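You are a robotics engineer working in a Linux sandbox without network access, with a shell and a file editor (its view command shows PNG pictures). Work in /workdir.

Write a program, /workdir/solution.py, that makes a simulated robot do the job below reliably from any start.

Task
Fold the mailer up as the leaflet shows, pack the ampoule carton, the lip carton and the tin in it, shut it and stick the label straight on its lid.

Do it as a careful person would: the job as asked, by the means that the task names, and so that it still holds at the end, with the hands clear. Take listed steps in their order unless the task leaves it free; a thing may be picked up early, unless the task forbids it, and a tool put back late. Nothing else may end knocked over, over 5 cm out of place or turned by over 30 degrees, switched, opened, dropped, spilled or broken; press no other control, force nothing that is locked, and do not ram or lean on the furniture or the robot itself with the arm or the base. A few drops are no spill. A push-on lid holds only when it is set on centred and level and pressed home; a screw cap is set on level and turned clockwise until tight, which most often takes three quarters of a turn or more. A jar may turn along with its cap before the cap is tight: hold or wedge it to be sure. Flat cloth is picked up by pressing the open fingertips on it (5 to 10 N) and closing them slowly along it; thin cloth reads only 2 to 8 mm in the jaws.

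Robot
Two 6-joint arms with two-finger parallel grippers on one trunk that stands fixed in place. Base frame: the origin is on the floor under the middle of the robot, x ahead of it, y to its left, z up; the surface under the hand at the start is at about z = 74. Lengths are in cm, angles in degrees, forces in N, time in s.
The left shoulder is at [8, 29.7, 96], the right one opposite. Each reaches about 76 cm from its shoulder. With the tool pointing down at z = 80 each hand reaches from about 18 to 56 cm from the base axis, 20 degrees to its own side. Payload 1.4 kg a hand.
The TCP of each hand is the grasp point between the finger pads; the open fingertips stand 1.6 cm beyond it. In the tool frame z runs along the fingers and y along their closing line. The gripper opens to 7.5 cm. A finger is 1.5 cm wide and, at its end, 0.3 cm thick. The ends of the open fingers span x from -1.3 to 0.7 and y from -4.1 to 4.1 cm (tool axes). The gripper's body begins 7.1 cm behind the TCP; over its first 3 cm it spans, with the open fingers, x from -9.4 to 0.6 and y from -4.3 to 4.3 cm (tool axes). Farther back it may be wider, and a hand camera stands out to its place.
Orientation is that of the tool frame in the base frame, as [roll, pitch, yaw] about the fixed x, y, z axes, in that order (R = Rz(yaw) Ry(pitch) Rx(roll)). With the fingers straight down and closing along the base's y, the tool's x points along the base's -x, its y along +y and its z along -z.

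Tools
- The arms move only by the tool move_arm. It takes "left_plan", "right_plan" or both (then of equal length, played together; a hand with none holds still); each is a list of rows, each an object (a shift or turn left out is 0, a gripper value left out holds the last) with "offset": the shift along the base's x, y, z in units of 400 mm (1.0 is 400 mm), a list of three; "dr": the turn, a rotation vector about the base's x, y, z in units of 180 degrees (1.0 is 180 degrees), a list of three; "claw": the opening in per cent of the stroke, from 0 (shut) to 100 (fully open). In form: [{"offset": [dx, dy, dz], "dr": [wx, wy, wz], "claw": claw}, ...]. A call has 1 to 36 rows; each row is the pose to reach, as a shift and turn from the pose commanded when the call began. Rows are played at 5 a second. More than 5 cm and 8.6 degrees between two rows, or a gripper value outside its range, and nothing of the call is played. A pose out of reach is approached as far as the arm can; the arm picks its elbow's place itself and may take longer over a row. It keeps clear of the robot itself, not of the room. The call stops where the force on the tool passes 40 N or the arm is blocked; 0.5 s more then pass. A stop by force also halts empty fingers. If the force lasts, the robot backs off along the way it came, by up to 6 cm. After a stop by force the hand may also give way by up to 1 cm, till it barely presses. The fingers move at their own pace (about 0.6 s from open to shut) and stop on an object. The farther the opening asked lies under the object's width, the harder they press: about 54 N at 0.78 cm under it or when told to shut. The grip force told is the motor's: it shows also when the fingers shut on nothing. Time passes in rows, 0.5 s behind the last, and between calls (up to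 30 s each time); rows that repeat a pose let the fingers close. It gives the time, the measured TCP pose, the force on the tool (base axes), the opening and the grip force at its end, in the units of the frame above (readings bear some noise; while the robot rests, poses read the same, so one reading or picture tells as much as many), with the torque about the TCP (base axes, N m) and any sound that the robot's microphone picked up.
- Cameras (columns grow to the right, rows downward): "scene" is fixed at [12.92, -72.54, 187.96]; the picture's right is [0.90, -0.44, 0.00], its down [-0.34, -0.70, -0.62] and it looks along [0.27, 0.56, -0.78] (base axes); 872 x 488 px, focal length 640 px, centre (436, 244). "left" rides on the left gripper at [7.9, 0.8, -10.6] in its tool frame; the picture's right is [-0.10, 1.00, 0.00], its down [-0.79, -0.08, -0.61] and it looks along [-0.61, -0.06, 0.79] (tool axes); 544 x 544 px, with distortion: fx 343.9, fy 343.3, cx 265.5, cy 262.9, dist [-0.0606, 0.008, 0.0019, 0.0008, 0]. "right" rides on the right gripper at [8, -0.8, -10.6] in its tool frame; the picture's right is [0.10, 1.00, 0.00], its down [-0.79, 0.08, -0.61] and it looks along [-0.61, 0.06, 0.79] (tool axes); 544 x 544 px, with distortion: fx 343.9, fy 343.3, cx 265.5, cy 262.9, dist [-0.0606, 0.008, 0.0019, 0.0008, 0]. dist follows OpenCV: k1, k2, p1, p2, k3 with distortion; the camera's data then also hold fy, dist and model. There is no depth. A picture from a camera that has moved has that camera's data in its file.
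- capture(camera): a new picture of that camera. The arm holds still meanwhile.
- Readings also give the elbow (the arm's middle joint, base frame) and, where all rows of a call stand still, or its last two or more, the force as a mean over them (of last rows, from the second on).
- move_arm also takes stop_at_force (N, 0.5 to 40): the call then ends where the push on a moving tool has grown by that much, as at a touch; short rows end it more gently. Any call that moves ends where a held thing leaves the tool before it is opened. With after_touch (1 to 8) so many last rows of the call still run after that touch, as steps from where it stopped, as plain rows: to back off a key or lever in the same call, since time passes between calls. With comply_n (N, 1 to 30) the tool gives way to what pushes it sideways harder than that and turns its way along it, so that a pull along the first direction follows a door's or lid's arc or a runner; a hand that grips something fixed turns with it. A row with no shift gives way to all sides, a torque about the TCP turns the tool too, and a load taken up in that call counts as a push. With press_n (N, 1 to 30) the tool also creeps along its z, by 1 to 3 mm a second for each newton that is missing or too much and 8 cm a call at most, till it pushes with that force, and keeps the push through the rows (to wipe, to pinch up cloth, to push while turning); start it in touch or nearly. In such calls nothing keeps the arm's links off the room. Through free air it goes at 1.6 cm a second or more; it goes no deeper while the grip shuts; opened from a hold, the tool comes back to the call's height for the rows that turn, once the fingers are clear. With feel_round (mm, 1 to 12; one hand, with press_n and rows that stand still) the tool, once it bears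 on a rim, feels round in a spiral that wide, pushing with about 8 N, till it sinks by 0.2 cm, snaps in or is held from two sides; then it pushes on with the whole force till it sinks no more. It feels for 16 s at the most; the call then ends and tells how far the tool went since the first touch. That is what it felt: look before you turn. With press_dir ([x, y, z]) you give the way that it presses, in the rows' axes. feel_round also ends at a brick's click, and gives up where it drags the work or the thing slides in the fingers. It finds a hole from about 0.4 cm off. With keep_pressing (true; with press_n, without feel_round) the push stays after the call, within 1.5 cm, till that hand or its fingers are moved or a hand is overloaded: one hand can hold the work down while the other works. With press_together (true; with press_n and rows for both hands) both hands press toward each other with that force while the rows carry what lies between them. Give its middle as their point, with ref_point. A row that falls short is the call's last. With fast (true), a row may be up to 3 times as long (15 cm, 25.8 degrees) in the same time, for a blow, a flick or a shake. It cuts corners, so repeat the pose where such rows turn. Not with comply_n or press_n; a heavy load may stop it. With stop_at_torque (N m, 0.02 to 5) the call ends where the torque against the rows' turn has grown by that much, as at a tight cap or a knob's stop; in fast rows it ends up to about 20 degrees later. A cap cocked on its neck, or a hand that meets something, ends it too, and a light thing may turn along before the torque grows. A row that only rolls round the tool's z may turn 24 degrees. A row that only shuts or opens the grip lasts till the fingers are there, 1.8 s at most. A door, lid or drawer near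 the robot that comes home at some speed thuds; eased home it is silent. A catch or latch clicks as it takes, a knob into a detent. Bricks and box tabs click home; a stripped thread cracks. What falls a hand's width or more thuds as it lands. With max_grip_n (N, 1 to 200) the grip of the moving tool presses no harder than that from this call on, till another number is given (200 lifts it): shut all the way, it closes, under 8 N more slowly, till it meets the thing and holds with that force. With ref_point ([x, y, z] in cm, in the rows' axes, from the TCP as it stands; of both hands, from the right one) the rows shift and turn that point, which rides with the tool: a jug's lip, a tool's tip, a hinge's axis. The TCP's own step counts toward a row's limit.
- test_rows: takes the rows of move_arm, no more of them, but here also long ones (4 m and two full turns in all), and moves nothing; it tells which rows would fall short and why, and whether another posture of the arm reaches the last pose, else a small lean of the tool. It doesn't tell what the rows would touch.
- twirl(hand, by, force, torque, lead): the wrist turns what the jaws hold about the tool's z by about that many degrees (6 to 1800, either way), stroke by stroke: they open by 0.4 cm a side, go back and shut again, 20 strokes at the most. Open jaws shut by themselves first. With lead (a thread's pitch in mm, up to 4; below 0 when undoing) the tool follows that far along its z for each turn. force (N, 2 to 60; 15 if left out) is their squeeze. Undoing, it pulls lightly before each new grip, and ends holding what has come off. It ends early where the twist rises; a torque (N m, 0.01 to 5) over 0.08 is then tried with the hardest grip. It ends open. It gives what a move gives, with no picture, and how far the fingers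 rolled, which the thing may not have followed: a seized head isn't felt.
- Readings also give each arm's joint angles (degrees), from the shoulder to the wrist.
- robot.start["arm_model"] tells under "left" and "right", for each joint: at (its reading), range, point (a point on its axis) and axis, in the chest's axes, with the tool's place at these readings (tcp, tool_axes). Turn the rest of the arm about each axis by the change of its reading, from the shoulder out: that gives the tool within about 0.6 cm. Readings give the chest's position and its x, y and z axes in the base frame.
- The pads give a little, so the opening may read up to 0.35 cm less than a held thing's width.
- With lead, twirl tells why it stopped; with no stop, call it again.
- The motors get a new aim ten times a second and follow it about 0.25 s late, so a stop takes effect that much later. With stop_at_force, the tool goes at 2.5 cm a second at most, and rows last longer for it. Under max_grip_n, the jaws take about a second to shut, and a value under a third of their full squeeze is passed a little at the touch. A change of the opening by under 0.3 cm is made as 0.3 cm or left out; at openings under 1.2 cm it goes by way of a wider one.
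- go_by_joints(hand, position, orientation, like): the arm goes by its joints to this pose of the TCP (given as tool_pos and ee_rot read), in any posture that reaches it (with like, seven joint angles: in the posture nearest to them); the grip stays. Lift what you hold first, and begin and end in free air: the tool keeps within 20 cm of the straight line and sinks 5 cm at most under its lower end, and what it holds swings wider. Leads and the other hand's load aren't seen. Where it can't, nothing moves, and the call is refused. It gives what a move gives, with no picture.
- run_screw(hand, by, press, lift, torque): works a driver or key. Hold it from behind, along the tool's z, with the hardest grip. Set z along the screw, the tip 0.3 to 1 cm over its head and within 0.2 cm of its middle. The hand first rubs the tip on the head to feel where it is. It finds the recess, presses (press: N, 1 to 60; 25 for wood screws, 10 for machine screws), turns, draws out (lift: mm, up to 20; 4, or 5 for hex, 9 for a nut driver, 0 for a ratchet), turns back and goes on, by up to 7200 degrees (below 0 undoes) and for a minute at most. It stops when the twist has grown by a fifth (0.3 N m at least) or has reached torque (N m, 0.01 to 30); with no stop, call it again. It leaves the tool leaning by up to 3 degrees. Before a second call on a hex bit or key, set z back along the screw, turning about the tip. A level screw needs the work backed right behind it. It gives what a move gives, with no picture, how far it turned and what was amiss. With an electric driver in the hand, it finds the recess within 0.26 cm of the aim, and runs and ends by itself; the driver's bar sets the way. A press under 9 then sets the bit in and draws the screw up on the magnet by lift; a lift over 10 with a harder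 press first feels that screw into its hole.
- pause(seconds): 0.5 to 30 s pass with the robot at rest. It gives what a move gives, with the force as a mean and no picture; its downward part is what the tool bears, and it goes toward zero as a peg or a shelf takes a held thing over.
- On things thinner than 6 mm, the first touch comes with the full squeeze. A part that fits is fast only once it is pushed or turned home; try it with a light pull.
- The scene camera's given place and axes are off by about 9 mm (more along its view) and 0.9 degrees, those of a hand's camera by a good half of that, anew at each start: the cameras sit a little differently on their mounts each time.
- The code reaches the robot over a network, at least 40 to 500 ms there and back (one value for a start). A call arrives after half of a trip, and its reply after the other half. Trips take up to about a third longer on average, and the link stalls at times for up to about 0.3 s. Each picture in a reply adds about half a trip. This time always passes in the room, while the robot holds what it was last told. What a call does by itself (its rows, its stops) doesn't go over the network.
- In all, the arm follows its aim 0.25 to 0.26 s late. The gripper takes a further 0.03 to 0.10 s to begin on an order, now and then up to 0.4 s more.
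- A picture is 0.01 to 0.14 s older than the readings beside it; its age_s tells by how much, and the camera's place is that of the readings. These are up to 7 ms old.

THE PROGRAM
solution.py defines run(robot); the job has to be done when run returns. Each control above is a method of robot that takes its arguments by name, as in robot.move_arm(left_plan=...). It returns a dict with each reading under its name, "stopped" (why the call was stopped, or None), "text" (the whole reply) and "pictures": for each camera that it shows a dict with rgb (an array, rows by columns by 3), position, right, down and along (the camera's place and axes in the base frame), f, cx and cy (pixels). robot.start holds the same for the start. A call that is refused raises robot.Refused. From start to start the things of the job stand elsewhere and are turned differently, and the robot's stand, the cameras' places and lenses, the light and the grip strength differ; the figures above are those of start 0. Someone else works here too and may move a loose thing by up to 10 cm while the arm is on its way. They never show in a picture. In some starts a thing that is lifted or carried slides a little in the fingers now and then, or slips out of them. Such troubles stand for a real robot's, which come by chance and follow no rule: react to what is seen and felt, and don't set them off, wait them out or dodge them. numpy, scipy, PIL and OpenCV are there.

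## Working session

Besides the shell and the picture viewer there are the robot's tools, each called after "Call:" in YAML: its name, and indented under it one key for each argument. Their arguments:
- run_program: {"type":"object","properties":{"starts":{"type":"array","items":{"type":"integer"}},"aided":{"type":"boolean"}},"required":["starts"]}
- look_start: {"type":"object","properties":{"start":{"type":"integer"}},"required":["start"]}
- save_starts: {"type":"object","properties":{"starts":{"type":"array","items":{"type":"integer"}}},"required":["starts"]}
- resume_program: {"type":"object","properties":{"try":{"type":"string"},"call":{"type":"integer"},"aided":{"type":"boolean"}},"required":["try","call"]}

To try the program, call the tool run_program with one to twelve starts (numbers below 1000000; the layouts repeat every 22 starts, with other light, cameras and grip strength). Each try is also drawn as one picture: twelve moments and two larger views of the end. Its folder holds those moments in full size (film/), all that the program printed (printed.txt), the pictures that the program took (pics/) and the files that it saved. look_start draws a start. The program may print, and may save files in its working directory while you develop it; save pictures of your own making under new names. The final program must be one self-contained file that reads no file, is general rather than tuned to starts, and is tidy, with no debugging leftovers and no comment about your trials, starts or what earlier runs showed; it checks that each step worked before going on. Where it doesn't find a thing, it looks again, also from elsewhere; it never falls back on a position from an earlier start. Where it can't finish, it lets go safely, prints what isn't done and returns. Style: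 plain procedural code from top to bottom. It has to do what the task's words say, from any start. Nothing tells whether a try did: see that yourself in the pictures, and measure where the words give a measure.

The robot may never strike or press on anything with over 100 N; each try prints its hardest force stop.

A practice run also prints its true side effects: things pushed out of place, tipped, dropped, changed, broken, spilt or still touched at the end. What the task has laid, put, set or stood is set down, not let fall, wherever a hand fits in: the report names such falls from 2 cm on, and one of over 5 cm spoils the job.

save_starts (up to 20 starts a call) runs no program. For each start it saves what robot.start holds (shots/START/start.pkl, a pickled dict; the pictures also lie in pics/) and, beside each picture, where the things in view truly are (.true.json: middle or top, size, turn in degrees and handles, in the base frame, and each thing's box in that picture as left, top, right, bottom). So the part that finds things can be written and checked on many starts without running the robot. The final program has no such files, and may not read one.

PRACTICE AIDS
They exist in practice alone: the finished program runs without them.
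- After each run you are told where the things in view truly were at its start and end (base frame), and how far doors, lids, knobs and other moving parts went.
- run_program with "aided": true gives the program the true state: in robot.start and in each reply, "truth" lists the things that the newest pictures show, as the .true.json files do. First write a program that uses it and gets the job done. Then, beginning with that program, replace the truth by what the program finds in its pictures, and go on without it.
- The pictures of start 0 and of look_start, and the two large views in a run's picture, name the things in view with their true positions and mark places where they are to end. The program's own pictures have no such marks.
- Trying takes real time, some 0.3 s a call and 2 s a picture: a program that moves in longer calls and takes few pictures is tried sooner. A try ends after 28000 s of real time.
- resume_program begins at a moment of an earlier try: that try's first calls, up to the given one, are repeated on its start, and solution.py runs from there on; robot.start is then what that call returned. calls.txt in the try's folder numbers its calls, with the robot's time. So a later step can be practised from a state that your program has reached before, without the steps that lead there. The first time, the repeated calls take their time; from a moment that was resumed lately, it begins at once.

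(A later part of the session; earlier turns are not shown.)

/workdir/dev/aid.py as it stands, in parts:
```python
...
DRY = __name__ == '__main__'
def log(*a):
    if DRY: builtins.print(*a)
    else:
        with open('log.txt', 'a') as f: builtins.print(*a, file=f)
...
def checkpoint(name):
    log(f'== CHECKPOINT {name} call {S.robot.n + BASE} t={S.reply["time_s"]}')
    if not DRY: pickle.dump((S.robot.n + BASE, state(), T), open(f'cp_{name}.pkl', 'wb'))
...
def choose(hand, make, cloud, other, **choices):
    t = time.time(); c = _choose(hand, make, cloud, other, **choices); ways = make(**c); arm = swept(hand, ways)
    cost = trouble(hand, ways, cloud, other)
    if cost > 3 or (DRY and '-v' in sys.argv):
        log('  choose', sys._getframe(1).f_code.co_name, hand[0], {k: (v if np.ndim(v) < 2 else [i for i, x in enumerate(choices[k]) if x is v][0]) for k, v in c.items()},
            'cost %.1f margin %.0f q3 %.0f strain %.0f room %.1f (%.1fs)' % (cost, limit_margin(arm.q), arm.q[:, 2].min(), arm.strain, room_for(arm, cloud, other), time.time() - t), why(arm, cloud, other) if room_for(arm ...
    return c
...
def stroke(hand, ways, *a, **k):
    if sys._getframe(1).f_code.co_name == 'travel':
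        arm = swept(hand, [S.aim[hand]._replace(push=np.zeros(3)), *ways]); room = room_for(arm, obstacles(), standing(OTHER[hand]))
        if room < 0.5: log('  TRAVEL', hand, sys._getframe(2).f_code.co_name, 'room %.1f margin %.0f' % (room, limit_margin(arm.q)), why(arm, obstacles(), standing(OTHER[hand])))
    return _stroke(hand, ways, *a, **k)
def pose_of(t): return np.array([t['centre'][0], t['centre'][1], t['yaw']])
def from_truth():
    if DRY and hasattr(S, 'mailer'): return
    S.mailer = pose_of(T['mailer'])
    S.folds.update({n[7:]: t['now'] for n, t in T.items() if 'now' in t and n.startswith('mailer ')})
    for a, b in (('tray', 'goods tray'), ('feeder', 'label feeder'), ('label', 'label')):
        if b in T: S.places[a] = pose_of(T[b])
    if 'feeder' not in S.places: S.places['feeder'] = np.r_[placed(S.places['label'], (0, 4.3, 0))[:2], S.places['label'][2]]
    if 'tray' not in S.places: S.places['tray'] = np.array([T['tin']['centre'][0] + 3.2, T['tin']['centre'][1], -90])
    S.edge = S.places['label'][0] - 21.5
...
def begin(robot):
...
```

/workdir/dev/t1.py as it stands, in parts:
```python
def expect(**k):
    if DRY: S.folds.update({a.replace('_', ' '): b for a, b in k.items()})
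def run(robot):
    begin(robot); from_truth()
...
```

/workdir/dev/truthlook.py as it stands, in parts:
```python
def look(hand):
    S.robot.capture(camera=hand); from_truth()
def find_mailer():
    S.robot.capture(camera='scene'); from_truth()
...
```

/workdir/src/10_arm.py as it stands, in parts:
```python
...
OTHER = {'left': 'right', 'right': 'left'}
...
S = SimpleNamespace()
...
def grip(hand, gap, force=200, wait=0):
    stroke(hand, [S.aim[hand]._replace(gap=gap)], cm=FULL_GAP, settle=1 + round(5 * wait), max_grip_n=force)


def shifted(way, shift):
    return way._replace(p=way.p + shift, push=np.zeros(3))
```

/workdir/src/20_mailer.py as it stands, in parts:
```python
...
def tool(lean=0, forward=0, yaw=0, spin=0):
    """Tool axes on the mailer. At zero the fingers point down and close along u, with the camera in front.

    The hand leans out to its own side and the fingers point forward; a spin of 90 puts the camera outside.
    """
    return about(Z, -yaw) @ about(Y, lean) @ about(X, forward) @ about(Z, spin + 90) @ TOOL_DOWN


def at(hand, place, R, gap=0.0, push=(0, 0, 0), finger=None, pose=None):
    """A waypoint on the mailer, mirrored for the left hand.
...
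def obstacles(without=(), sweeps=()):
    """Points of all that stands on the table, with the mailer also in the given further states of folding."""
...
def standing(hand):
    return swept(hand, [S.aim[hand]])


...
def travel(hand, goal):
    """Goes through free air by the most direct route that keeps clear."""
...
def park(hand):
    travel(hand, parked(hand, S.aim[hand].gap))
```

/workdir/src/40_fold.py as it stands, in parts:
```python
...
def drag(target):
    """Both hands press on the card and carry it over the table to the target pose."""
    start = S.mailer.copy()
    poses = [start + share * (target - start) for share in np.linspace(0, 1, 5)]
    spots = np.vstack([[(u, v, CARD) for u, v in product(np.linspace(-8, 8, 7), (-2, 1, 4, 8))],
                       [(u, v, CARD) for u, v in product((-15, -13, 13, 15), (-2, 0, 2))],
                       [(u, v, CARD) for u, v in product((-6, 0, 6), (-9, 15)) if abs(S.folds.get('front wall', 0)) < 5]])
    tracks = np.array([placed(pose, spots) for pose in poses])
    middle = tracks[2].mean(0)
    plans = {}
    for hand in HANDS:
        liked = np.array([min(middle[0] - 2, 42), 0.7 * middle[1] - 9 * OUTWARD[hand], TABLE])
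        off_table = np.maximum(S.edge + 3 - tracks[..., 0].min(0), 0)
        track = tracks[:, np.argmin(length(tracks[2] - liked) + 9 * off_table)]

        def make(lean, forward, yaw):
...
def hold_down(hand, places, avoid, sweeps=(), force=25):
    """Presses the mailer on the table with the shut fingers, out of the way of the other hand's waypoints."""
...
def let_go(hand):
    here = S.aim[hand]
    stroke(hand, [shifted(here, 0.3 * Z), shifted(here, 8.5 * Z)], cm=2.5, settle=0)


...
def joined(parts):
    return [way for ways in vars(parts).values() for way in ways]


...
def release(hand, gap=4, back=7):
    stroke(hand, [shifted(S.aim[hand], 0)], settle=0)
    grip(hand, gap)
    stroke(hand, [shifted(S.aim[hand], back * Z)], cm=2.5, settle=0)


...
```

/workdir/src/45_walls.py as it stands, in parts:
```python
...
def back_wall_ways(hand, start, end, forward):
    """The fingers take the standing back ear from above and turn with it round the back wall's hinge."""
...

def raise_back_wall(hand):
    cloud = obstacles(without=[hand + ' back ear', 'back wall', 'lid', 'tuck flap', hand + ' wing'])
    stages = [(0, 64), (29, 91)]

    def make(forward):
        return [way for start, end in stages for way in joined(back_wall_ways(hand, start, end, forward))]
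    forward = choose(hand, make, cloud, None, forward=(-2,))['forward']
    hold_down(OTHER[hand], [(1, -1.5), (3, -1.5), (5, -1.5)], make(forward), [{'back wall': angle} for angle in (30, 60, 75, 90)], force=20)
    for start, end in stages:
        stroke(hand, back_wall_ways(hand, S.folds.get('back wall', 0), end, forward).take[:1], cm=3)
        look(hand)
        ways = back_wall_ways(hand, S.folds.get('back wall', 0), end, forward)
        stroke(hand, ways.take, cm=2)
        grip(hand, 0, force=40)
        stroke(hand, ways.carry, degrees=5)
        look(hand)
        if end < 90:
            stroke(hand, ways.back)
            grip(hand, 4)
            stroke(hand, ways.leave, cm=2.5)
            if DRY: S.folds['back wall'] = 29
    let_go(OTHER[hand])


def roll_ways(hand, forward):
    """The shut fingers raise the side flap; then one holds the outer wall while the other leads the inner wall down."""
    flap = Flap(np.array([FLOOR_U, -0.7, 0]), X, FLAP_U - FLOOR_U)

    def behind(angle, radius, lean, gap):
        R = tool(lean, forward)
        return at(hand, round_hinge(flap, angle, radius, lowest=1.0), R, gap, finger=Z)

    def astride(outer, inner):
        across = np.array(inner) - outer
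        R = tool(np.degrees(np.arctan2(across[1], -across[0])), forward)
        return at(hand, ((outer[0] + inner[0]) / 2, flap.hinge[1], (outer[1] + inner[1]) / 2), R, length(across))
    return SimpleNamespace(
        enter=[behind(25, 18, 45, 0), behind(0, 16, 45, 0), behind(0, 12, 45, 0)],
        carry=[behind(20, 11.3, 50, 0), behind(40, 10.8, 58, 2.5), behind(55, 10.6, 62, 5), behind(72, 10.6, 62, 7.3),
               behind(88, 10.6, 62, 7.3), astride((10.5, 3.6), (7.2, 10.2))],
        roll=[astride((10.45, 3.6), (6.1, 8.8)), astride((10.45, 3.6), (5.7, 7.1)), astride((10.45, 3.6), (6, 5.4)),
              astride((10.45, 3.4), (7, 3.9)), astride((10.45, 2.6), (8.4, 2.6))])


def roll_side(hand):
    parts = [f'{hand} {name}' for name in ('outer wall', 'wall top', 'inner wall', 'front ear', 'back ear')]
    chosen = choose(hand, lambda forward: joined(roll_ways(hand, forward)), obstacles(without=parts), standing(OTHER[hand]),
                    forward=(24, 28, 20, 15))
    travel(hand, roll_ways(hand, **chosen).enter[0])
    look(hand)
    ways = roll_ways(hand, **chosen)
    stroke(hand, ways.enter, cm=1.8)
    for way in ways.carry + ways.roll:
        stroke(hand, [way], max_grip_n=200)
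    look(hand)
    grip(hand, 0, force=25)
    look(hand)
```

```bash
cd /workdir
python3 - <<'EOF'
p='/workdir/src/45_walls.py'; s=open(p).read()
i=s.index('def raise_back_wall'); j=s.index('def roll_ways'); k=s.index('def roll_side')
s=s[:i]+'''def raise_back_wall(hand):
    """Raises the back wall in two goes, as the wrist cannot turn far enough in one, and keeps hold of it."""
    park(OTHER[hand])
    for end in (64, 86):
        travel(hand, back_wall_ways(hand, S.folds.get('back wall', 0), end, -2).take[0])
        look(hand)
        ways = back_wall_ways(hand, S.folds.get('back wall', 0), end, -2)
        stroke(hand, ways.take, cm=2)
        grip(hand, 0, force=40)
        stroke(hand, ways.carry, degrees=5)
        look(hand)
        if end < 80:
            stroke(hand, ways.back)
            grip(hand, 4)
            stroke(hand, ways.leave, cm=2.5)
            expect(back_wall=27)
    expect(back_wall=86)


'''+s[j:k]+'''def roll_side(hand):
    parts = [f'{hand} {name}' for name in ('outer wall', 'wall top', 'inner wall', 'front ear', 'back ear')]
    chosen = choose(hand, lambda forward: joined(roll_ways(hand, forward)), obstacles(without=parts), standing(OTHER[hand]),
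                    forward=(28, 24, 20, 15))
    travel(hand, roll_ways(hand, **chosen).enter[0])
    look(hand)
    ways = roll_ways(hand, **chosen)
    stroke(hand, ways.enter, cm=1.8)
    for way in ways.carry + ways.roll:
        stroke(hand, [way], max_grip_n=200)
    look(hand)
    stroke(hand, [at(hand, (9.6, -0.3, 1.6), tool(0, chosen['forward']), 2.4, push=(0, 0, -6))])
    grip(hand, 0)
    log(S.reply['text'], list(S.reply))
    stroke(hand, [S.aim[hand]._replace(push=-14 * Z)])
    look(hand)
    expect(**{hand + ' outer wall': 90, hand + ' wall top': 80, hand + ' inner wall': 100})
'''
open(p,'w').write(s)
p='/workdir/dev/aid.py'; s=open(p).read()
s=s.replace("def pose_of(t)","def expect(**k):\n    if DRY: S.folds.update({a.replace('_', ' '): b for a, b in k.items()})\ndef pose_of(t)")
s=s.replace("S.folds.update({n[7:]: t['now']","S.folds.update({n[7:].replace('lid wing', 'wing'): t['now']")
open(p,'w').write(s)
EOF
cat > dev/t7.py <<'EOF'
def run(robot):
    begin(robot); from_truth()
    raise_back_wall('right'); checkpoint('back')
    roll_side('left'); checkpoint('roll1')
    grip('right', 3); stroke('right', [shifted(S.aim['right'], -4 * S.aim['right'].R[:, 2] + 3 * Z), shifted(S.aim['right'], -6 * S.aim['right'].R[:, 2] + 8 * Z)], cm=2); expect(back_wall=84)
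    roll_side('right'); checkpoint('roll2')
    release('left'); release('right'); park('left'); park('right'); find_mailer(); checkpoint('box')
EOF
dev/mk dev/t7.py -r runs/042_start1/cp_frontears.pkl -d 1 -v | grep -v "time_s"
```

```text
--- start 1
  return _stroke(hand, ways, *a, **k)
  File "/workdir/solution.py", line 233, in stroke
    if not move({hand: ways}, cm, **options):
           ~~~~^^^^^^^^^^^^^^^^^^^^^^^^^^^^^
  File "/workdir/solution.py", line 853, in move
    ok = _move(plans, *a, **k)
  File "/workdir/solution.py", line 217, in move
    rows = filled({hand: commands(hand, ways) for hand, ways in dense.items()}, 4.6, 8.3)
                         ~~~~~~~~^^^^^^^^^^^^
  File "/workdir/solution.py", line 198, in commands
    raise Failed(f'the {hand} hand cannot reach a place')
Failed: the right hand cannot reach a place
```

```bash
cd /workdir; sed -i "s/    raise_back_wall('right'); checkpoint('back')/    lay_straight(37); checkpoint('near'); raise_back_wall('right'); checkpoint('back')/" dev/t7.py; dev/mk dev/t7.py -r runs/042_start1/cp_frontears.pkl -d 1 -v | grep -v "time_s"
```

```text
--- start 1
2))],
                       [(u, v, CARD) for u, v in product((-6, 0, 6), (-9, 15)) if abs(S.folds.get('front wall', 0)) < 5]])
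    return _nx.concatenate(arrs, 0, dtype=dtype, casting=casting)
           ~~~~~~~~~~~~~~~^^^^^^^^^^^^^^^^^^^^^^^^^^^^^^^^^^^^^^^
ValueError: all the input array dimensions except for the concatenation axis must match exactly, but along dimension 1, the array at index 0 has size 3 and the array at index 2 has size 0
```

```bash
cd /workdir; python3 - <<'EOF'
p='/workdir/src/40_fold.py'; s=open(p).read()
i=s.index('    spots = np.vstack('); j=s.index('    tracks = ')
s=s[:i]+'''    spots = list(product(np.linspace(-6, 6, 5), (0, 2, 4, 8)))
    if S.folds.get('front wall', 0) < 5:
        spots += [*product((-15, -12, -8, 8, 12, 15), (-2, 1, 3)), *product((-6, 0, 6), (-9, -3, 15))]
    spots = np.pad(spots, ((0, 0), (0, 1)))
'''+s[j:]
open(p,'w').write(s)
EOF
dev/mk dev/t7.py -r runs/042_start1/cp_frontears.pkl -d 1 -v | grep -v "time_s"
```

```text
--- start 1
  choose drag l {'lean': 15, 'forward': 10, 'yaw': 0} cost 1.9 margin 44 q3 76 strain 8 room 1.0 (0.1s) 
  choose drag r {'lean': 15, 'forward': 10, 'yaw': 20} cost 9.0 margin 52 q3 102 strain 10 room 0.2 (0.2s) cloud 0.2 ball 41 row 8/15 at [10. -1.  6.] table 7.8 beam 6.0 arm 7.1
  choose roll_side l {'forward': 28} cost 4.3 margin 21 q3 113 strain 0 room 0.4 (0.0s) cloud 0.4 ball 45 row 2/20 at [-29.  -2.   2.] table 4.0 beam 4.2 arm 6.8
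  choose roll_side r {'forward': 28} cost 0.0 margin 23 q3 127 strain 0 room 2.1 (0.0s) 
dry ok 112.2 s 71 calls 12 looks
```

```bash
cd /workdir; sed -i "s/spots = list(product(np.linspace(-6, 6, 5), (0, 2, 4, 8)))/spots = list(product(np.linspace(-4.5, 4.5, 4), (1, 3, 8)))/" src/40_fold.py; dev/mk dev/t7.py -r runs/042_start1/cp_frontears.pkl -d 1 -v | grep -v "time_s"
```

```text
--- start 1
  choose drag l {'lean': 15, 'forward': 0, 'yaw': 0} cost 1.5 margin 28 q3 59 strain 5 room 1.1 (0.1s) 
  choose drag r {'lean': 15, 'forward': 10, 'yaw': 0} cost 1.2 margin 48 q3 90 strain 9 room 1.2 (0.1s) 
  choose roll_side l {'forward': 28} cost 4.3 margin 21 q3 113 strain 0 room 0.4 (0.0s) cloud 0.4 ball 45 row 2/20 at [-29.  -2.   2.] table 4.0 beam 4.2 arm 6.8
  choose roll_side r {'forward': 28} cost 0.0 margin 23 q3 127 strain 0 room 2.1 (0.0s) 
dry ok 111.6 s 71 calls 12 looks
```

Call:
resume_program:
  try: "runs/042_start1"
  call: 213
  aided: true

```text
start 1: the program ran to its end; ended at 435 s after 71 calls; force stops 0; side effects: none; picture: runs/043_start1/film.png
truly, at the start (base frame, cm): mailer middle [40.7, -3.7, 74.1], turned -99.0 degrees; ampoule carton middle [54.5, 28.5, 75.2], turned -88.0 degrees; mailer inside top [41.1, -3.8, 74.3], turned -99.0 degrees; lip carton middle [36.5, 28.5, 75.2], turned -88.0 degrees; tin middle [43.8, 28.5, 75.2], turned -90.0 degrees; label middle [47.0, -42.6, 81.5], turned -90.0 degrees; label feeder middle [51.3, -42.6, 77.7], turned -90.0 degrees; mailer right inner wall middle [37.5, -24.7, 74.1], turned to 0.0 degrees (shut 90.0, open 0.0); mailer right wall top middle [38.1, -21.0, 74.1], turned to 0.0 degrees (shut 90.0, open 0.0); goods tray middle [47.0, 28.5, 74.6], turned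 -90.0 degrees; mailer right outer wall middle [38.7, -17.3, 74.1], turned to -0.0 degrees (shut 90.0, open 0.0); mailer right front ear middle [30.0, -14.8, 74.1], turned to -0.0 degrees (shut 90.0, open 0.0); mailer right back ear middle [47.6, -17.4, 74.1], turned to 0.0 degrees (shut 90.0, open 0.0); mailer left inner wall middle [43.9, 17.2, 74.1], turned to 0.0 degrees (shut 90.0, open 0.0); mailer left front ear middle [33.8, 10.0, 74.1], turned to -0.0 degrees (shut 90.0, open 0.0); mailer left wall top middle [43.4, 13.6, 74.1], turned to 0.0 degrees (shut 90.0, open 0.0)
truly, at the end (base frame, cm): mailer middle [39.7, -8.9, 77.0], turned -95.0 degrees; ampoule carton middle [54.5, 28.5, 75.2], turned -88.0 degrees; mailer inside top [40.2, -8.9, 76.9], turned -95.0 degrees; lip carton middle [36.5, 28.5, 75.2], turned -88.0 degrees; tin middle [43.8, 28.5, 75.2], turned -90.0 degrees; label middle [47.0, -42.6, 81.5], turned -90.0 degrees; mailer right front ear middle [37.7, -18.6, 81.8], turned to 91.6 degrees (shut 90.0, open 0.0); mailer right wall top middle [41.3, -23.8, 81.8], turned to 28.9 degrees (shut 90.0, open 0.0); mailer right inner wall middle [42.6, -21.1, 83.7], turned to 67.5 degrees (shut 90.0, open 0.0); mailer right outer wall middle [40.0, -21.4, 79.3], turned to 50.4 degrees (shut 90.0, open 0.0); mailer front wall middle [36.3, -8.6, 82.9], turned to 84.6 degrees (shut 90.0, open 0.0); mailer right back ear middle [47.0, -19.7, 76.7], turned to 85.7 degrees (shut 90.0, open 0.0); goods tray middle [47.0, 28.5, 74.6], turned -90.0 degrees; mailer left wall top middle [43.7, 5.7, 81.7], turned to 30.2 degrees (shut 90.0, open 0.0); mailer left inner wall middle [44.6, 2.9, 83.5], turned to 68.7 degrees (shut 90.0, open 0.0); mailer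 left front ear middle [39.4, 1.1, 81.8], turned to 91.8 degrees (shut 90.0, open 0.0)
truly, parts that move: mailer right inner wall turns from 90 (shut) to 0 (open) degrees: 0 at the start, 0 to 115.3 on the way, 67.5 at the end; mailer right wall top turns from 90 (shut) to 0 (open) degrees: 0 at the start, 0 to 57.9 on the way, 28.9 at the end; mailer right outer wall turns from 90 (shut) to 0 (open) degrees: -0 at the start, -0 to 91.5 on the way, 50.4 at the end; mailer right front ear turns from 90 (shut) to 0 (open) degrees: -0 at the start, -11.6 to 172 on the way, 91.6 at the end; mailer right back ear turns from 90 (shut) to 0 (open) degrees: 0 at the start, 0 to 98.3 on the way, 85.7 at the end; mailer left inner wall turns from 90 (shut) to 0 (open) degrees: 0 at the start, 0 to 115.4 on the way, 68.7 at the end; mailer left front ear turns from 90 (shut) to 0 (open) degrees: -0 at the start, -4.4 to 172 on the way, 91.8 at the end; mailer left wall top turns from 90 (shut) to 0 (open) degrees: 0 at the start, 0 to 59.5 on the way, 30.2 at the end
```

```bash
cd /workdir; dev/lg - | grep -v -E "^(left_|right_|chest|truth|time_s)" | cut -c1-190
```

```text
runs/043_start1
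#216 drag l tip 4.5 0.9 1.8 err 0.0 -0.1 -0.1 F -1 1 2 g0.0 | 41.7,-6.1,-91 t0 fw:86 lbe:96 liw:10 lwT:12 rbe:96 riw:13 rwT:9
#216 drag r tip 4.5 2.9 1.7 err 0.0 -0.1 -0.3 F -1 2 2 g0.0 | 41.7,-6.1,-91 t0 fw:86 lbe:96 liw:10 lwT:12 rbe:96 riw:13 rwT:9
#217 drag l tip 3.6 -3.2 0.7 err 0.1 0.5 0.3 F 1 -0 -2 g0.0 | 37.8,-6.8,-91 t0 fw:86 lbe:96 liw:10 lwT:12 rbe:96 riw:13 rwT:9
#217 drag r tip 5.7 -1.2 0.7 err 0.2 0.4 0.3 F 0 -2 -3 g0.0 | 37.8,-6.8,-91 t0 fw:86 lbe:96 liw:10 lwT:12 rbe:96 riw:13 rwT:9
#218 drag l tip 4.0 -3.5 9.3 err 0.4 0.3 -0.1 F 2 -1 -3 g0.0 | 37.8,-6.8,-91 t0 fw:86 lbe:96 liw:10 lwT:12 rbe:96 riw:13 rwT:9
#218 drag r tip 5.6 -1.5 9.4 err 0.2 0.1 -0.0 F -1 3 -3 g0.0 | 37.8,-6.8,-91 t0 fw:86 lbe:96 liw:10 lwT:12 rbe:96 riw:13 rwT:9
#219 cap s 37.8,-6.8,-91 t0 fw:86 lbe:96 lfe:92 lwT:12 rbe:96 rfe:92 rwT:9
== CHECKPOINT near call 219 t=336.9
#222 cap r 37.8,-6.8,-91 t0 fw:86 rbe:96 rfe:92 riw:13 rwT:9
#223 raise_back_wall r tip 10.3 10.7 1.8 err 0.1 0.2 -0.0 F -1 1 2 g4.0 | 37.8,-6.8,-91 t0 fw:86 rbe:96 rfe:92 riw:13 rwT:9
#224 raise_back_wall r tip 10.3 10.7 1.6 err 0.1 0.2 -0.3 F -2 6 1 g0.2 | 37.9,-7.1,-92 t0 fw:86 rbe:90 rfe:92 riw:13 rwT:9
#225 raise_back_wall r tip 9.9 6.5 5.7 err -0.3 0.3 0.4 F -0 1 5 g0.2 | 38.2,-7.1,-91 t0 bw:65 fw:86 rbe:89 rfe:92 riw:13 rwT:9
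#226 cap r 38.2,-7.1,-91 t0 bw:65 fw:86 rbe:89 rfe:92 riw:13 rwT:9
#227 raise_back_wall r tip 9.9 8.9 4.1 err -0.1 0.3 0.1 F 1 -2 1 g0.2 | 37.9,-7.1,-92 t0 bw:30 fw:86 rbe:90 rfe:92 riw:13 rwT:9
#228 raise_back_wall r tip 9.9 8.8 4.1 err -0.0 0.2 0.1 F 1 -3 1 g4.0 | 38.6,-7.1,-92 t27 bw:26 fw:86 lbe:96 rbe:90 rfe:92 riw:13 rwT:9
#229 raise_back_wall r tip 9.9 5.4 10.3 err -0.0 0.0 0.1 F -1 4 -1 g4.0 | 38.6,-7.1,-92 t27 bw:26 fw:86 lfe:92 rbe:90 rfe:92 riw:13 rwT:9
  TRAVEL right raise_back_wall room 0.3 margin 20 cloud 0.3 ball 26 row 5/6 at [ 8. 15. 21.] table 15.6 beam 11.7 arm 34.7
#231 cap r 38.6,-7.1,-92 t27 bw:26 fw:86 lfe:92 rbe:90 rfe:92 riw:13 rwT:9
#232 raise_back_wall r tip 10.2 8.7 3.7 err 0.0 -0.0 -0.1 F -0 -0 3 g4.0 | 38.6,-7.1,-92 t27 bw:26 fw:86 lbe:96 rbe:90 rfe:92 riw:13 rwT:9
#233 raise_back_wall r tip 10.2 8.6 3.4 err -0.0 -0.1 -0.4 F 0 -1 1 g0.22 | 38.7,-7.4,-93 t27 bw:26 fw:86 lbe:96 rbe:91 rfe:92 riw:13 rwT:9
#234 raise_back_wall r tip 9.9 4.4 5.1 err -0.3 0.3 0.6 F 1 0 3 g0.22 | 38.7,-7.5,-92 t0 bw:61 fw:86 lbe:96 rbe:90 rfe:92 riw:13 rwT:9
#235 cap r 38.7,-7.5,-92 t0 bw:61 fw:86 lbe:96 rbe:90 rfe:92 riw:13 rwT:9
== CHECKPOINT back call 235 t=366.1
  choose roll_side l {'forward': 28} cost 4.1 margin 27 q3 108 strain 0 room 0.5 (0.0s) cloud 0.5 ball 45 row 2/20 at [-29.  -3.   2.] table 4.0 beam 6.2 arm 6.8
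#237 cap l 38.8,-7.5,-92 t0 bw:61 fw:86 liw:10 lwT:12 rbe:90 rfe:92 riw:13 rwT:9
#238 roll_side l tip 22.6 -0.8 0.7 err 0.2 -0.1 -0.3 F 3 0 1 g0.0 | 38.7,-7.5,-92 t0 bw:61 liw:12 lwT:15 rbe:90 rfe:92 riw:13 rwT:9
#239 roll_side l tip 21.2 -0.6 3.3 err 0.1 0.1 -0.2 F 2 2 -3 g0.0 | 38.7,-7.5,-92 t0 bw:61 liw:15 low:7 lwT:19 rbe:90 rfe:92 riw:13 rwT:9
#240 roll_side l tip 19.8 -0.9 5.0 err 0.3 -0.2 -0.7 F 1 -1 2 g2.48 | 38.7,-7.6,-92 t0 bw:61 lfe:92 liw:20 low:17 lwT:27 rbe:91 rfe:92 rwT:9
#241 roll_side l tip 18.3 -0.8 5.8 err 0.3 -0.1 -0.6 F 3 1 2 g5.0 | 38.7,-7.7,-92 t0 bw:61 lfe:92 liw:21 low:32 lwT:28 rbe:91 rfe:92 rwT:9
#242 roll_side l tip 16.0 -0.8 6.7 err 0.3 -0.1 -0.1 F 1 0 -2 g7.34 | 38.4,-7.9,-90 t1 lbe:96 lfe:92 liw:22 low:46 lwT:28 rbe:93 rfe:92 rwT:9
#243 roll_side l tip 13.0 -0.4 7.7 err 0.1 0.3 0.2 F 3 -0 -2 g7.34 | 38.4,-7.9,-90 t1 lbe:96 lfe:92 liw:20 low:65 lwT:26 rbe:93 rfe:92 rwT:9
#244 roll_side l tip 8.8 -0.1 7.2 err -0.0 0.6 0.3 F 2 -3 4 g7.36 | 38.4,-7.9,-91 t0 lbe:96 lfe:92 liw:20 low:88 lwT:25 rbe:92 rfe:92 rwT:9
#245 roll_side l tip 8.3 -0.1 6.7 err 0.1 0.6 0.5 F 3 -1 -1 g6.76 | 38.5,-8.0,-91 t0 lbe:96 lfe:102 liw:26 low:91 lwT:37 rbe:92 rfe:92 rwT:9
#246 roll_side l tip 7.8 -0.0 6.2 err -0.3 0.7 0.8 F 2 -0 0 g5.86 | 38.5,-8.0,-91 t0 lbe:97 lfe:103 liw:26 low:91 lwT:59 rbe:92 rfe:92 rwT:9
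#247 roll_side l tip 7.4 0.2 5.9 err -0.8 0.9 1.4 F 4 -3 5 g4.82 | 38.5,-8.0,-91 t0 lbe:98 lfe:106 liw:41 low:91 lwT:60 rbe:92 rfe:92 rwT:9
#248 roll_side l tip 7.8 0.3 4.7 err -0.9 1.0 1.0 F 3 -2 4 g3.52 | 38.5,-8.2,-91 t0 lbe:90 lfe:92 liw:92 low:89 lwT:46 rbe:92 rfe:92 rwT:9
#249 roll_side l tip 8.1 0.3 4.6 err -1.3 1.0 2.0 F 6 -5 10 g2.52 | 38.5,-8.2,-91 t0 lbe:90 lfe:92 liw:109 low:90 lwT:40 rbe:92 rfe:92 rwT:9
#250 cap l 38.5,-8.2,-91 t0 bw:61 lfe:92 liw:109 low:90 lwT:40 rbe:92 rfe:92 rwT:9
#251 roll_side l tip 8.7 0.6 4.4 err -0.9 0.9 2.8 F 6 -6 21 g2.68 | 38.5,-8.2,-91 t0 bw:61 lfe:92 liw:109 low:90 lwT:39 rbe:92 rfe:92 rwT:9
#252 roll_side l tip 8.8 0.6 4.3 err -0.8 0.9 2.7 F 6 -5 22 g2.4 | 38.5,-8.2,-91 t0 bw:62 lfe:92 liw:113 low:90 lwT:38 rbe:92 rfe:92 rwT:9
left joints allow a turn about the tool's z of: [170.0, -70.0]
#253 roll_side l tip 9.0 0.2 3.7 err -0.6 0.5 2.1 F 3 -2 26 g2.36 | 38.5,-8.2,-91 t0 bw:62 lfe:92 liw:114 low:90 lwT:38 rbe:92 rfe:92 rwT:9
#254 cap l 38.5,-8.2,-91 t0 lbe:90 lfe:92 liw:114 low:90 lwT:38 rbe:92 rfe:92 rwT:9
== CHECKPOINT roll1 call 254 t=390.9
#255 run r tip 9.3 4.0 4.6 err 0.2 -0.0 0.0 F 1 -0 3 g3.02 | 38.5,-8.2,-91 t0 lbe:90 lfe:92 liw:114 low:90 lwT:38 rbe:92 rfe:92 rwT:9
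#256 run r tip 8.9 -1.0 16.0 err -0.2 0.0 0.2 F 1 1 -3 g3.02 | 38.5,-8.2,-91 t0 bw:62 fw:85 lbe:90 lfe:92 liw:115 low:90 lwT:38 rbe:92 rfe:92
#258 cap r 38.5,-8.2,-91 t0 bw:63 fw:85 lbe:90 lfe:92 liw:115 low:90 lwT:39 riw:13 rwT:9
#259 roll_side r tip 22.6 -0.6 1.0 err 0.2 0.1 -0.0 F 5 3 -2 g0.0 | 38.5,-8.2,-91 t0 bw:63 fw:85 lbe:90 lfe:92 liw:115 low:90 lwT:39 riw:18 rwT:13
#260 roll_side r tip 21.3 -0.9 3.4 err 0.2 -0.2 -0.2 F 4 2 -3 g0.0 | 38.6,-8.2,-91 t0 bw:63 fw:85 lbe:90 lfe:92 liw:115 low:90 lwT:39 riw:21 row:8 rwT:16
#261 roll_side r tip 19.8 -0.9 5.3 err 0.2 -0.2 -0.4 F -0 -2 -2 g2.5 | 38.6,-8.2,-91 t0 fw:85 lbe:90 lfe:92 liw:115 low:90 lwT:40 rfe:92 riw:25 row:23 rwT:21
#262 roll_side r tip 18.2 -0.5 6.2 err 0.3 0.2 -0.2 F 4 1 -1 g4.98 | 38.6,-8.2,-91 t0 fw:85 lbe:90 lfe:92 liw:115 low:90 lwT:40 rfe:92 riw:25 row:39 rwT:21
#263 roll_side r tip 15.8 -0.7 7.1 err 0.1 0.0 0.2 F 4 3 -2 g7.28 | 38.6,-8.2,-91 t0 lbe:90 lfe:92 liw:115 low:90 lwT:40 rbe:92 rfe:92 riw:25 row:56 rwT:21
#264 roll_side r tip 13.0 -0.6 7.8 err 0.1 0.1 0.3 F 2 2 -3 g7.28 | 38.6,-8.2,-91 t0 lbe:90 lfe:92 liw:115 low:90 lwT:40 rbe:92 rfe:92 riw:24 row:71 rwT:20
#265 roll_side r tip 9.1 -0.6 7.1 err 0.2 0.1 0.2 F 3 -1 4 g7.3 | 38.6,-8.2,-91 t0 lbe:90 lfe:92 liw:115 low:90 lwT:40 rbe:92 rfe:94 riw:26 row:91 rwT:21
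#266 roll_side r tip 8.4 -0.3 6.8 err 0.1 0.4 0.6 F 2 -1 -1 g6.8 | 38.6,-8.2,-91 t0 lbe:90 lfe:92 liw:115 low:90 lwT:40 rbe:94 rfe:105 riw:34 row:91 rwT:33
#267 roll_side r tip 8.0 -0.0 6.2 err -0.0 0.7 0.9 F 2 -1 -1 g5.86 | 38.6,-8.2,-91 t0 lbe:90 lfe:92 liw:115 low:90 lwT:40 rbe:97 rfe:106 riw:35 row:92 rwT:52
#268 roll_side r tip 8.0 0.1 5.5 err -0.2 0.8 1.0 F 2 0 0 g4.76 | 38.6,-8.2,-91 t0 lbe:90 lfe:92 liw:115 low:90 lwT:41 rbe:98 rfe:106 riw:53 row:92 rwT:58
#269 roll_side r tip 8.4 0.2 4.7 err -0.3 0.9 1.1 F 3 -4 7 g3.36 | 38.6,-8.2,-91 t0 lbe:90 lfe:92 liw:115 low:90 lwT:41 rbe:93 rfe:92 riw:94 row:90 rwT:45
#270 roll_side r tip 8.8 0.2 4.4 err -0.6 0.9 1.8 F 6 -8 16 g2.56 | 38.6,-8.2,-91 t0 lbe:90 lfe:92 liw:115 low:90 lwT:41 rbe:89 rfe:92 riw:109 row:89 rwT:40
#271 cap r 38.6,-8.2,-91 t0 lbe:90 lfe:92 liw:115 low:90 lwT:41 rbe:89 rfe:92 riw:110 row:89 rwT:40
#272 roll_side r tip 9.0 -0.0 3.9 err -0.6 0.3 2.3 F 3 -10 32 g2.72 | 38.6,-8.2,-91 t0 lbe:90 lfe:92 liw:115 low:90 lwT:41 rbe:89 rfe:92 riw:110 row:89 rwT:38
#273 roll_side r tip 9.1 -0.0 3.9 err -0.5 0.3 2.3 F 4 -12 32 g2.28 | 38.6,-8.2,-91 t0 lbe:90 lfe:92 liw:115 low:90 lwT:41 rbe:90 rfe:92 riw:115 row:90 rwT:38
right joints allow a turn about the tool's z of: [100.0, -150.0]
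#274 roll_side r tip 9.2 -0.4 3.7 err -0.4 -0.1 2.1 F 3 -9 36 g2.26 | 38.6,-8.2,-91 t0 lbe:90 lfe:92 liw:115 low:90 lwT:41 rbe:90 rfe:92 riw:115 row:90 rwT:38
#275 cap r 38.6,-8.2,-91 t0 lbe:90 lfe:92 liw:115 low:90 lwT:41 rbe:90 rfe:92 riw:115 row:90 rwT:38
== CHECKPOINT roll2 call 275 t=420.9
#276 release l tip 8.9 0.8 4.5 err -0.7 1.2 2.9 F -0 0 11 g2.12 | 38.6,-8.2,-91 t0 lbe:90 lfe:92 liw:114 low:90 lwT:41 rbe:90 rfe:92 riw:115 row:90 rwT:39
#277 release l tip 8.4 1.0 4.8 err -1.2 1.4 3.2 F 1 1 1 g4.02 | 38.6,-8.2,-91 t0 lbe:89 lfe:92 liw:100 low:88 lwT:36 rbe:90 rfe:92 riw:114 row:90 rwT:39
#278 release l tip 9.6 -0.3 8.6 err -0.0 0.1 0.0 F 1 -1 -4 g4.0 | 38.6,-8.2,-91 t0 lbe:87 lfe:92 liw:72 low:67 lwT:32 rbe:90 rfe:92 riw:114 row:90 rwT:39
#279 release r tip 8.7 1.4 4.4 err -0.9 1.7 2.8 F 3 -10 24 g2.24 | 39.8,-7.8,-91 t0 lbe:87 lfe:92 liw:75 low:62 lwT:33 rbe:90 rfe:92 riw:114 row:90 rwT:40
#280 release r tip 8.2 1.8 4.8 err -1.4 2.1 3.2 F 1 0 1 g3.96 | 39.9,-8.0,-90 t0 lbe:87 lfe:92 liw:76 low:59 lwT:34 rbe:89 rfe:92 riw:101 row:88 rwT:36
#281 release r tip 9.7 -0.3 8.8 err 0.1 -0.0 0.2 F 1 -1 -4 g3.96 | 38.9,-8.8,-95 t0 lbe:89 lfe:92 liw:78 low:54 lwT:33 rbe:85 rfe:92 riw:73 row:67 rwT:30
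#284 cap s 39.7,-8.9,-95 t30 fw:85 lfe:92 liw:69 low:49 lwT:30 rbe:86 rfe:92 riw:68 row:50 rwT:29
== CHECKPOINT box call 284 t=434.3
```

```bash
cd /workdir
python3 - <<'EOF'
p='/workdir/src/45_walls.py'; s=open(p).read()
i=s.index('def raise_back_wall'); j=s.index('def roll_ways')
s=s[:i]+'''def raise_back_wall(hand):
    """Raises the back wall in two goes, as the wrist cannot turn far enough in one, and keeps hold of it."""
    path = joined(back_wall_ways(hand, 0, 64, -2)) + joined(back_wall_ways(hand, 27, 86, -2))
    hold_down(OTHER[hand], [(3, -1), (5, -1), (1, -1)], path, [{'back wall': angle} for angle in (30, 60, 75, 88)], force=8)
    for end in (64, 86):
        stroke(hand, back_wall_ways(hand, S.folds.get('back wall', 0), end, -2).take[:1], cm=2.5)
        look(hand)
        ways = back_wall_ways(hand, S.folds.get('back wall', 0), end, -2)
        stroke(hand, ways.take, cm=2)
        grip(hand, 0, force=40)
        stroke(hand, ways.carry, degrees=5)
        look(hand)
        if end < 80:
            stroke(hand, ways.back)
            grip(hand, 4)
            stroke(hand, ways.leave, cm=2.5)
            expect(back_wall=27)
    expect(back_wall=86)
    let_go(OTHER[hand])


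'''+s[j:]
s=s.replace("    log(S.reply['text'], list(S.reply))\n","    log(list(S.reply), S.reply.get('sound'))\n")
open(p,'w').write(s)
EOF
sed -i "s/lay_straight(37); checkpoint('near'); //" dev/t7.py; dev/mk dev/t7.py -r runs/043_start1/cp_near.pkl -d 1 -v | grep -v "time_s"; grep -A22 "g2.4 " runs/043_start1/log.txt | cut -c1-150 | head -30
```

```text
--- start 1
  choose hold_down l {'place': (3, -1), 'lean': 10, 'forward': 20, 'yaw': 0} cost 0.2 margin 55 q3 94 strain 4 room 1.4 (0.2s) 
  choose roll_side l {'forward': 28} cost 5.0 margin 24 q3 112 strain 0 room 0.3 (0.0s) cloud 0.3 ball 44 row 2/20 at [-29.  -2.   2.] table 4.0 beam 5.2 arm 6.9
  choose roll_side r {'forward': 28} cost 0.0 margin 24 q3 128 strain 0 room 2.1 (0.0s) 
dry ok 102.8 s 70 calls 12 looks
#252 roll_side l tip 8.8 0.6 4.3 err -0.8 0.9 2.7 F 6 -5 22 g2.4 | 38.5,-8.2,-91 t0 bw:62 lfe:92 liw:113 low:90 lwT:38 rbe:92 rfe:92 rwT:9
time_s: 389.7
left_tool_pos: [38.44, 0.62, 79.72]
left_ee_rot: [-178.4, 29.9, 179.6]
left_ft_force: [-4.9, 5.7, 22.4]
left_mean force: [-4.19, 5.73, 21.67]
left_moment: [-0.07, 0.23, -0.08]
left_finger_gap: 2.4
left_grasp_force: 50.2
left_joint angles: [45.9, 34.2, 0.0, 105.2, 17.6, 109.7, 41.1]
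left_elbow: [17.71, 17.9, 117.79]
right_tool_pos: [41.26, -17.54, 79.94]
right_ee_rot: [-178.3, 59.1, 179.0]
right_ft_force: [-0.3, -0.8, 3.4]
right_mean force: [-0.43, -0.21, 3.28]
right_moment: [-0.06, -0.37, -0.02]
right_finger_gap: 0.22
right_grasp_force: 37.9
right_joint angles: [29.5, 23.0, 0.0, 151.3, -49.0, 117.4, 17.1]
right_elbow: [16.7, -23.9, 120.29]
left joints allow a turn about the tool's z of: [170.0, -70.0]
chest position: [-0.03, -0.0, 96.01]
chest axes: [[1.0, 0.0, 0.0004], [0.0, 1.0, -0.0001], [-0.0004, 0.0001, 1.0]] ['stopped', 'text', 'time_s', 'left_tool_pos', 'left_ee_rot', 'left_ft_f
```

Call:
resume_program:
  try: "runs/043_start1"
  call: 219
  aided: true

```text
start 1: the program crashed; ended at 394 s after 35 calls; force stops 0; side effects: gift right back ear is still touched; gift left side is still touched; gift left inner is still touched; picture: runs/044_start1/film.png
truly, at the start (base frame, cm): mailer middle [40.7, -3.7, 74.1], turned -99.0 degrees; ampoule carton middle [54.5, 28.5, 75.2], turned -88.0 degrees; mailer inside top [41.1, -3.8, 74.3], turned -99.0 degrees; lip carton middle [36.5, 28.5, 75.2], turned -88.0 degrees; tin middle [43.8, 28.5, 75.2], turned -90.0 degrees; label middle [47.0, -42.6, 81.5], turned -90.0 degrees; label feeder middle [51.3, -42.6, 77.7], turned -90.0 degrees; mailer right inner wall middle [37.5, -24.7, 74.1], turned to 0.0 degrees (shut 90.0, open 0.0); mailer right wall top middle [38.1, -21.0, 74.1], turned to 0.0 degrees (shut 90.0, open 0.0); goods tray middle [47.0, 28.5, 74.6], turned -90.0 degrees; mailer right outer wall middle [38.7, -17.3, 74.1], turned to -0.0 degrees (shut 90.0, open 0.0); mailer right front ear middle [30.0, -14.8, 74.1], turned to -0.0 degrees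 (shut 90.0, open 0.0); mailer right back ear middle [47.6, -17.4, 74.1], turned to 0.0 degrees (shut 90.0, open 0.0); mailer left inner wall middle [43.9, 17.2, 74.1], turned to 0.0 degrees (shut 90.0, open 0.0); mailer left front ear middle [33.8, 10.0, 74.1], turned to -0.0 degrees (shut 90.0, open 0.0); mailer left wall top middle [43.4, 13.6, 74.1], turned to 0.0 degrees (shut 90.0, open 0.0)
truly, at the end (base frame, cm): mailer middle [37.9, -7.8, 74.2], turned -90.0 degrees; ampoule carton middle [54.5, 28.5, 75.2], turned -88.0 degrees; mailer inside top [38.3, -7.8, 74.3], turned -90.0 degrees; lip carton middle [36.5, 28.5, 75.2], turned -88.0 degrees; tin middle [43.8, 28.5, 75.2], turned -90.0 degrees; label middle [47.0, -42.6, 81.5], turned -90.0 degrees; mailer left inner wall middle [37.9, 1.0, 77.8], turned to 74.9 degrees (shut 90.0, open 0.0); mailer right back ear middle [41.1, -17.7, 77.5], turned to 91.9 degrees (shut 90.0, open 0.0); mailer left outer wall middle [37.9, 2.6, 77.6], turned to 88.9 degrees (shut 90.0, open 0.0); mailer left wall top middle [37.9, 2.3, 81.0], turned to 88.0 degrees (shut 90.0, open 0.0); mailer left front ear middle [34.6, 2.3, 77.6], turned to 89.4 degrees (shut 90.0, open 0.0); mailer left back ear middle [41.2, 2.2, 77.5], turned to 89.4 degrees (shut 90.0, open 0.0); mailer right front ear middle [34.5, -17.6, 77.6], turned to 92.1 degrees (shut 90.0, open 0.0); mailer right outer wall middle [37.8, -21.5, 74.2], turned to 0.1 degrees (shut 90.0, open 0.0); mailer right lid wing middle [44.1, -19.5, 86.4], turned to 0.3 degrees (shut 90.0, open 0.0); mailer right wall top middle [37.8, -25.2, 74.2], turned to 9.3 degrees (shut 90.0, open 0.0)
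truly, parts that move: mailer right inner wall turns from 90 (shut) to 0 (open) degrees: 0 at the start, 0 to 13.2 on the way, 13.2 at the end; mailer right wall top turns from 90 (shut) to 0 (open) degrees: 0 at the start, 0 to 9.4 on the way, 9.3 at the end; mailer right outer wall turns from 90 (shut) to 0 (open) degrees: -0 at the start, -0 to 0.3 on the way, 0.1 at the end; mailer right front ear turns from 90 (shut) to 0 (open) degrees: -0 at the start, -0 to 92.4 on the way, 92.1 at the end; mailer right back ear turns from 90 (shut) to 0 (open) degrees: 0 at the start, 0 to 95.9 on the way, 91.9 at the end; mailer left inner wall turns from 90 (shut) to 0 (open) degrees: 0 at the start, 0 to 77.4 on the way, 74.9 at the end; mailer left front ear turns from 90 (shut) to 0 (open) degrees: -0 at the start, -0 to 93.5 on the way, 89.4 at the end; mailer left wall top turns from 90 (shut) to 0 (open) degrees: 0 at the start, 0 to 97.4 on the way, 88 at the end
Traceback (most recent call last):
  File "solution.py", line 932, in run
    roll_side('left'); checkpoint('roll1')
    ~~~~~~~~~^^^^^^^^
  File "solution.py", line 802, in roll_side
    stroke(hand, [way], max_grip_n=200)
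    ~~~~~~^^^^^^^^^^^^^^^^^^^^^^^^^^^^^
  File "solution.py", line 882, in stroke
    return _stroke(hand, ways, *a, **k)
  File "solution.py", line 234, in stroke
    raise Failed(f'the {hand} hand was stopped on its way')
<run_path>.Failed: the left hand was stopped on its way
```

```bash
cd /workdir; dev/lg - | grep -v -E "hold_down|raise_back" | cut -c1-190
```

```text
runs/044_start1
#222 cap l 37.8,-6.8,-91 t0 fw:86 lbe:96 lfe:92 rbe:96 rfe:92
#226 cap r 37.8,-6.8,-91 t0 fw:86 lbe:96 lfe:92 lwT:12 rbe:96 rfe:92
#230 cap r 37.8,-6.9,-91 t0 bw:65 fw:86 lbe:96 lfe:92 rbe:89 rfe:92 rwT:9
#235 cap r 37.9,-6.9,-91 t0 bw:26 fw:86 lbe:96 lfe:92 lwT:12 rbe:90 rfe:92
#239 cap r 37.9,-7.0,-92 t0 bw:86 fw:86 lbe:96 lfe:92 rbe:89 rfe:92 rwT:9
== CHECKPOINT back call 240 t=371.6
  choose roll_side l {'forward': 24} cost 4.5 margin 31 q3 107 strain 0 room 0.4 (0.0s) cloud 0.4 ball 44 row 2/20 at [-29.  -1.   2.] table 4.2 beam 6.0 arm 7.8
#242 cap l 37.9,-7.0,-92 t0 bw:86 fw:86 liw:10 rbe:89 rfe:92 riw:13 rwT:9
#243 roll_side l tip 22.4 -0.9 0.6 err 0.1 -0.2 -0.4 F 2 0 3 g0.0 | 37.9,-7.0,-92 t0 bw:86 liw:12 lwT:15 rbe:89 rfe:92 riw:13 rwT:9
#244 roll_side l tip 21.2 -0.7 3.4 err 0.1 -0.0 -0.2 F 1 2 -3 g0.0 | 38.0,-7.1,-92 t0 bw:86 liw:15 low:8 lwT:19 rbe:89 rfe:92 riw:13 rwT:9
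#245 roll_side l tip 19.7 -0.9 5.1 err 0.2 -0.2 -0.6 F 1 1 1 g2.48 | 37.9,-7.1,-92 t0 bw:86 liw:20 low:19 lwT:26 rbe:89 rfe:92 riw:13 rwT:9
#246 roll_side l tip 18.2 -0.9 5.8 err 0.3 -0.2 -0.5 F 2 -1 2 g5.0 | 37.9,-7.2,-91 t0 bw:87 lfe:92 liw:21 low:33 lwT:27 rbe:90 rfe:92 rwT:9
#247 roll_side l tip 15.9 -0.7 6.7 err 0.2 0.0 -0.2 F 1 2 -3 g7.34 | 37.8,-7.3,-91 t0 lbe:96 lfe:92 liw:21 low:50 lwT:26 rbe:90 rfe:92 rwT:9
#248 roll_side l tip 12.9 -0.4 7.7 err 0.0 0.3 0.2 F 2 -0 -2 g7.34 | 37.8,-7.3,-91 t0 lbe:96 lfe:92 liw:21 low:65 lwT:26 rbe:90 rfe:92
#249 roll_side l tip 8.8 -0.2 7.4 err -0.1 0.5 0.5 F 2 -1 3 g7.36 | 37.8,-7.3,-91 t0 lbe:96 lfe:92 liw:21 low:86 lwT:27 rbe:90 rfe:92
#250 roll_side l tip 8.3 -0.3 6.7 err 0.0 0.4 0.5 F 3 -2 -2 g6.76 | 37.8,-7.3,-91 t0 lbe:96 lfe:94 liw:26 low:91 lwT:37 rbe:90 rfe:92
#251 roll_side l tip 7.8 -0.2 6.0 err -0.2 0.5 0.7 F 4 -2 0 g5.86 | 37.8,-7.3,-91 t0 lbe:96 lfe:94 liw:27 low:91 lwT:60 rbe:90 rfe:92
#252 roll_side l tip 7.6 0.0 5.2 err -0.7 0.7 0.7 F 3 -2 3 g4.8 | 37.8,-7.4,-90 t0 lbe:96 lfe:93 liw:26 low:90 lwT:83 rbe:91 rfe:92
#253 roll_side l tip 7.9 -0.0 4.5 err -0.9 0.7 0.9 F 2 -3 3 g3.52 | 37.8,-7.5,-90 t0 lbe:94 lfe:92 liw:36 low:90 lwT:97 rbe:91 rfe:92 rwT:9
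   TEXT stopped in row 3 (left hand): the held thing left the tool; the commanded pose is now the measured one ['stopped in row 3 (left hand): the held thing left the tool; the commanded pos
#254 roll_side l tip 8.5 0.2 4.0 err -0.9 0.9 1.4 F -0 1 1 g1.72 | 37.9,-7.8,-90 t0 lbe:89 lfe:89 liw:77 low:89 lwT:88 rbe:92 rfe:92 rwT:9
  File "solution.py", line 802, in roll_side
    stroke(hand, [way], max_grip_n=200)
    ~~~~~~^^^^^^^^^^^^^^^^^^^^^^^^^^^^^
  File "solution.py", line 882, in stroke
    return _stroke(hand, ways, *a, **k)
  File "solution.py", line 234, in stroke
    raise Failed(f'the {hand} hand was stopped on its way')
<run_path>.Failed: the left hand was stopped on its way
```

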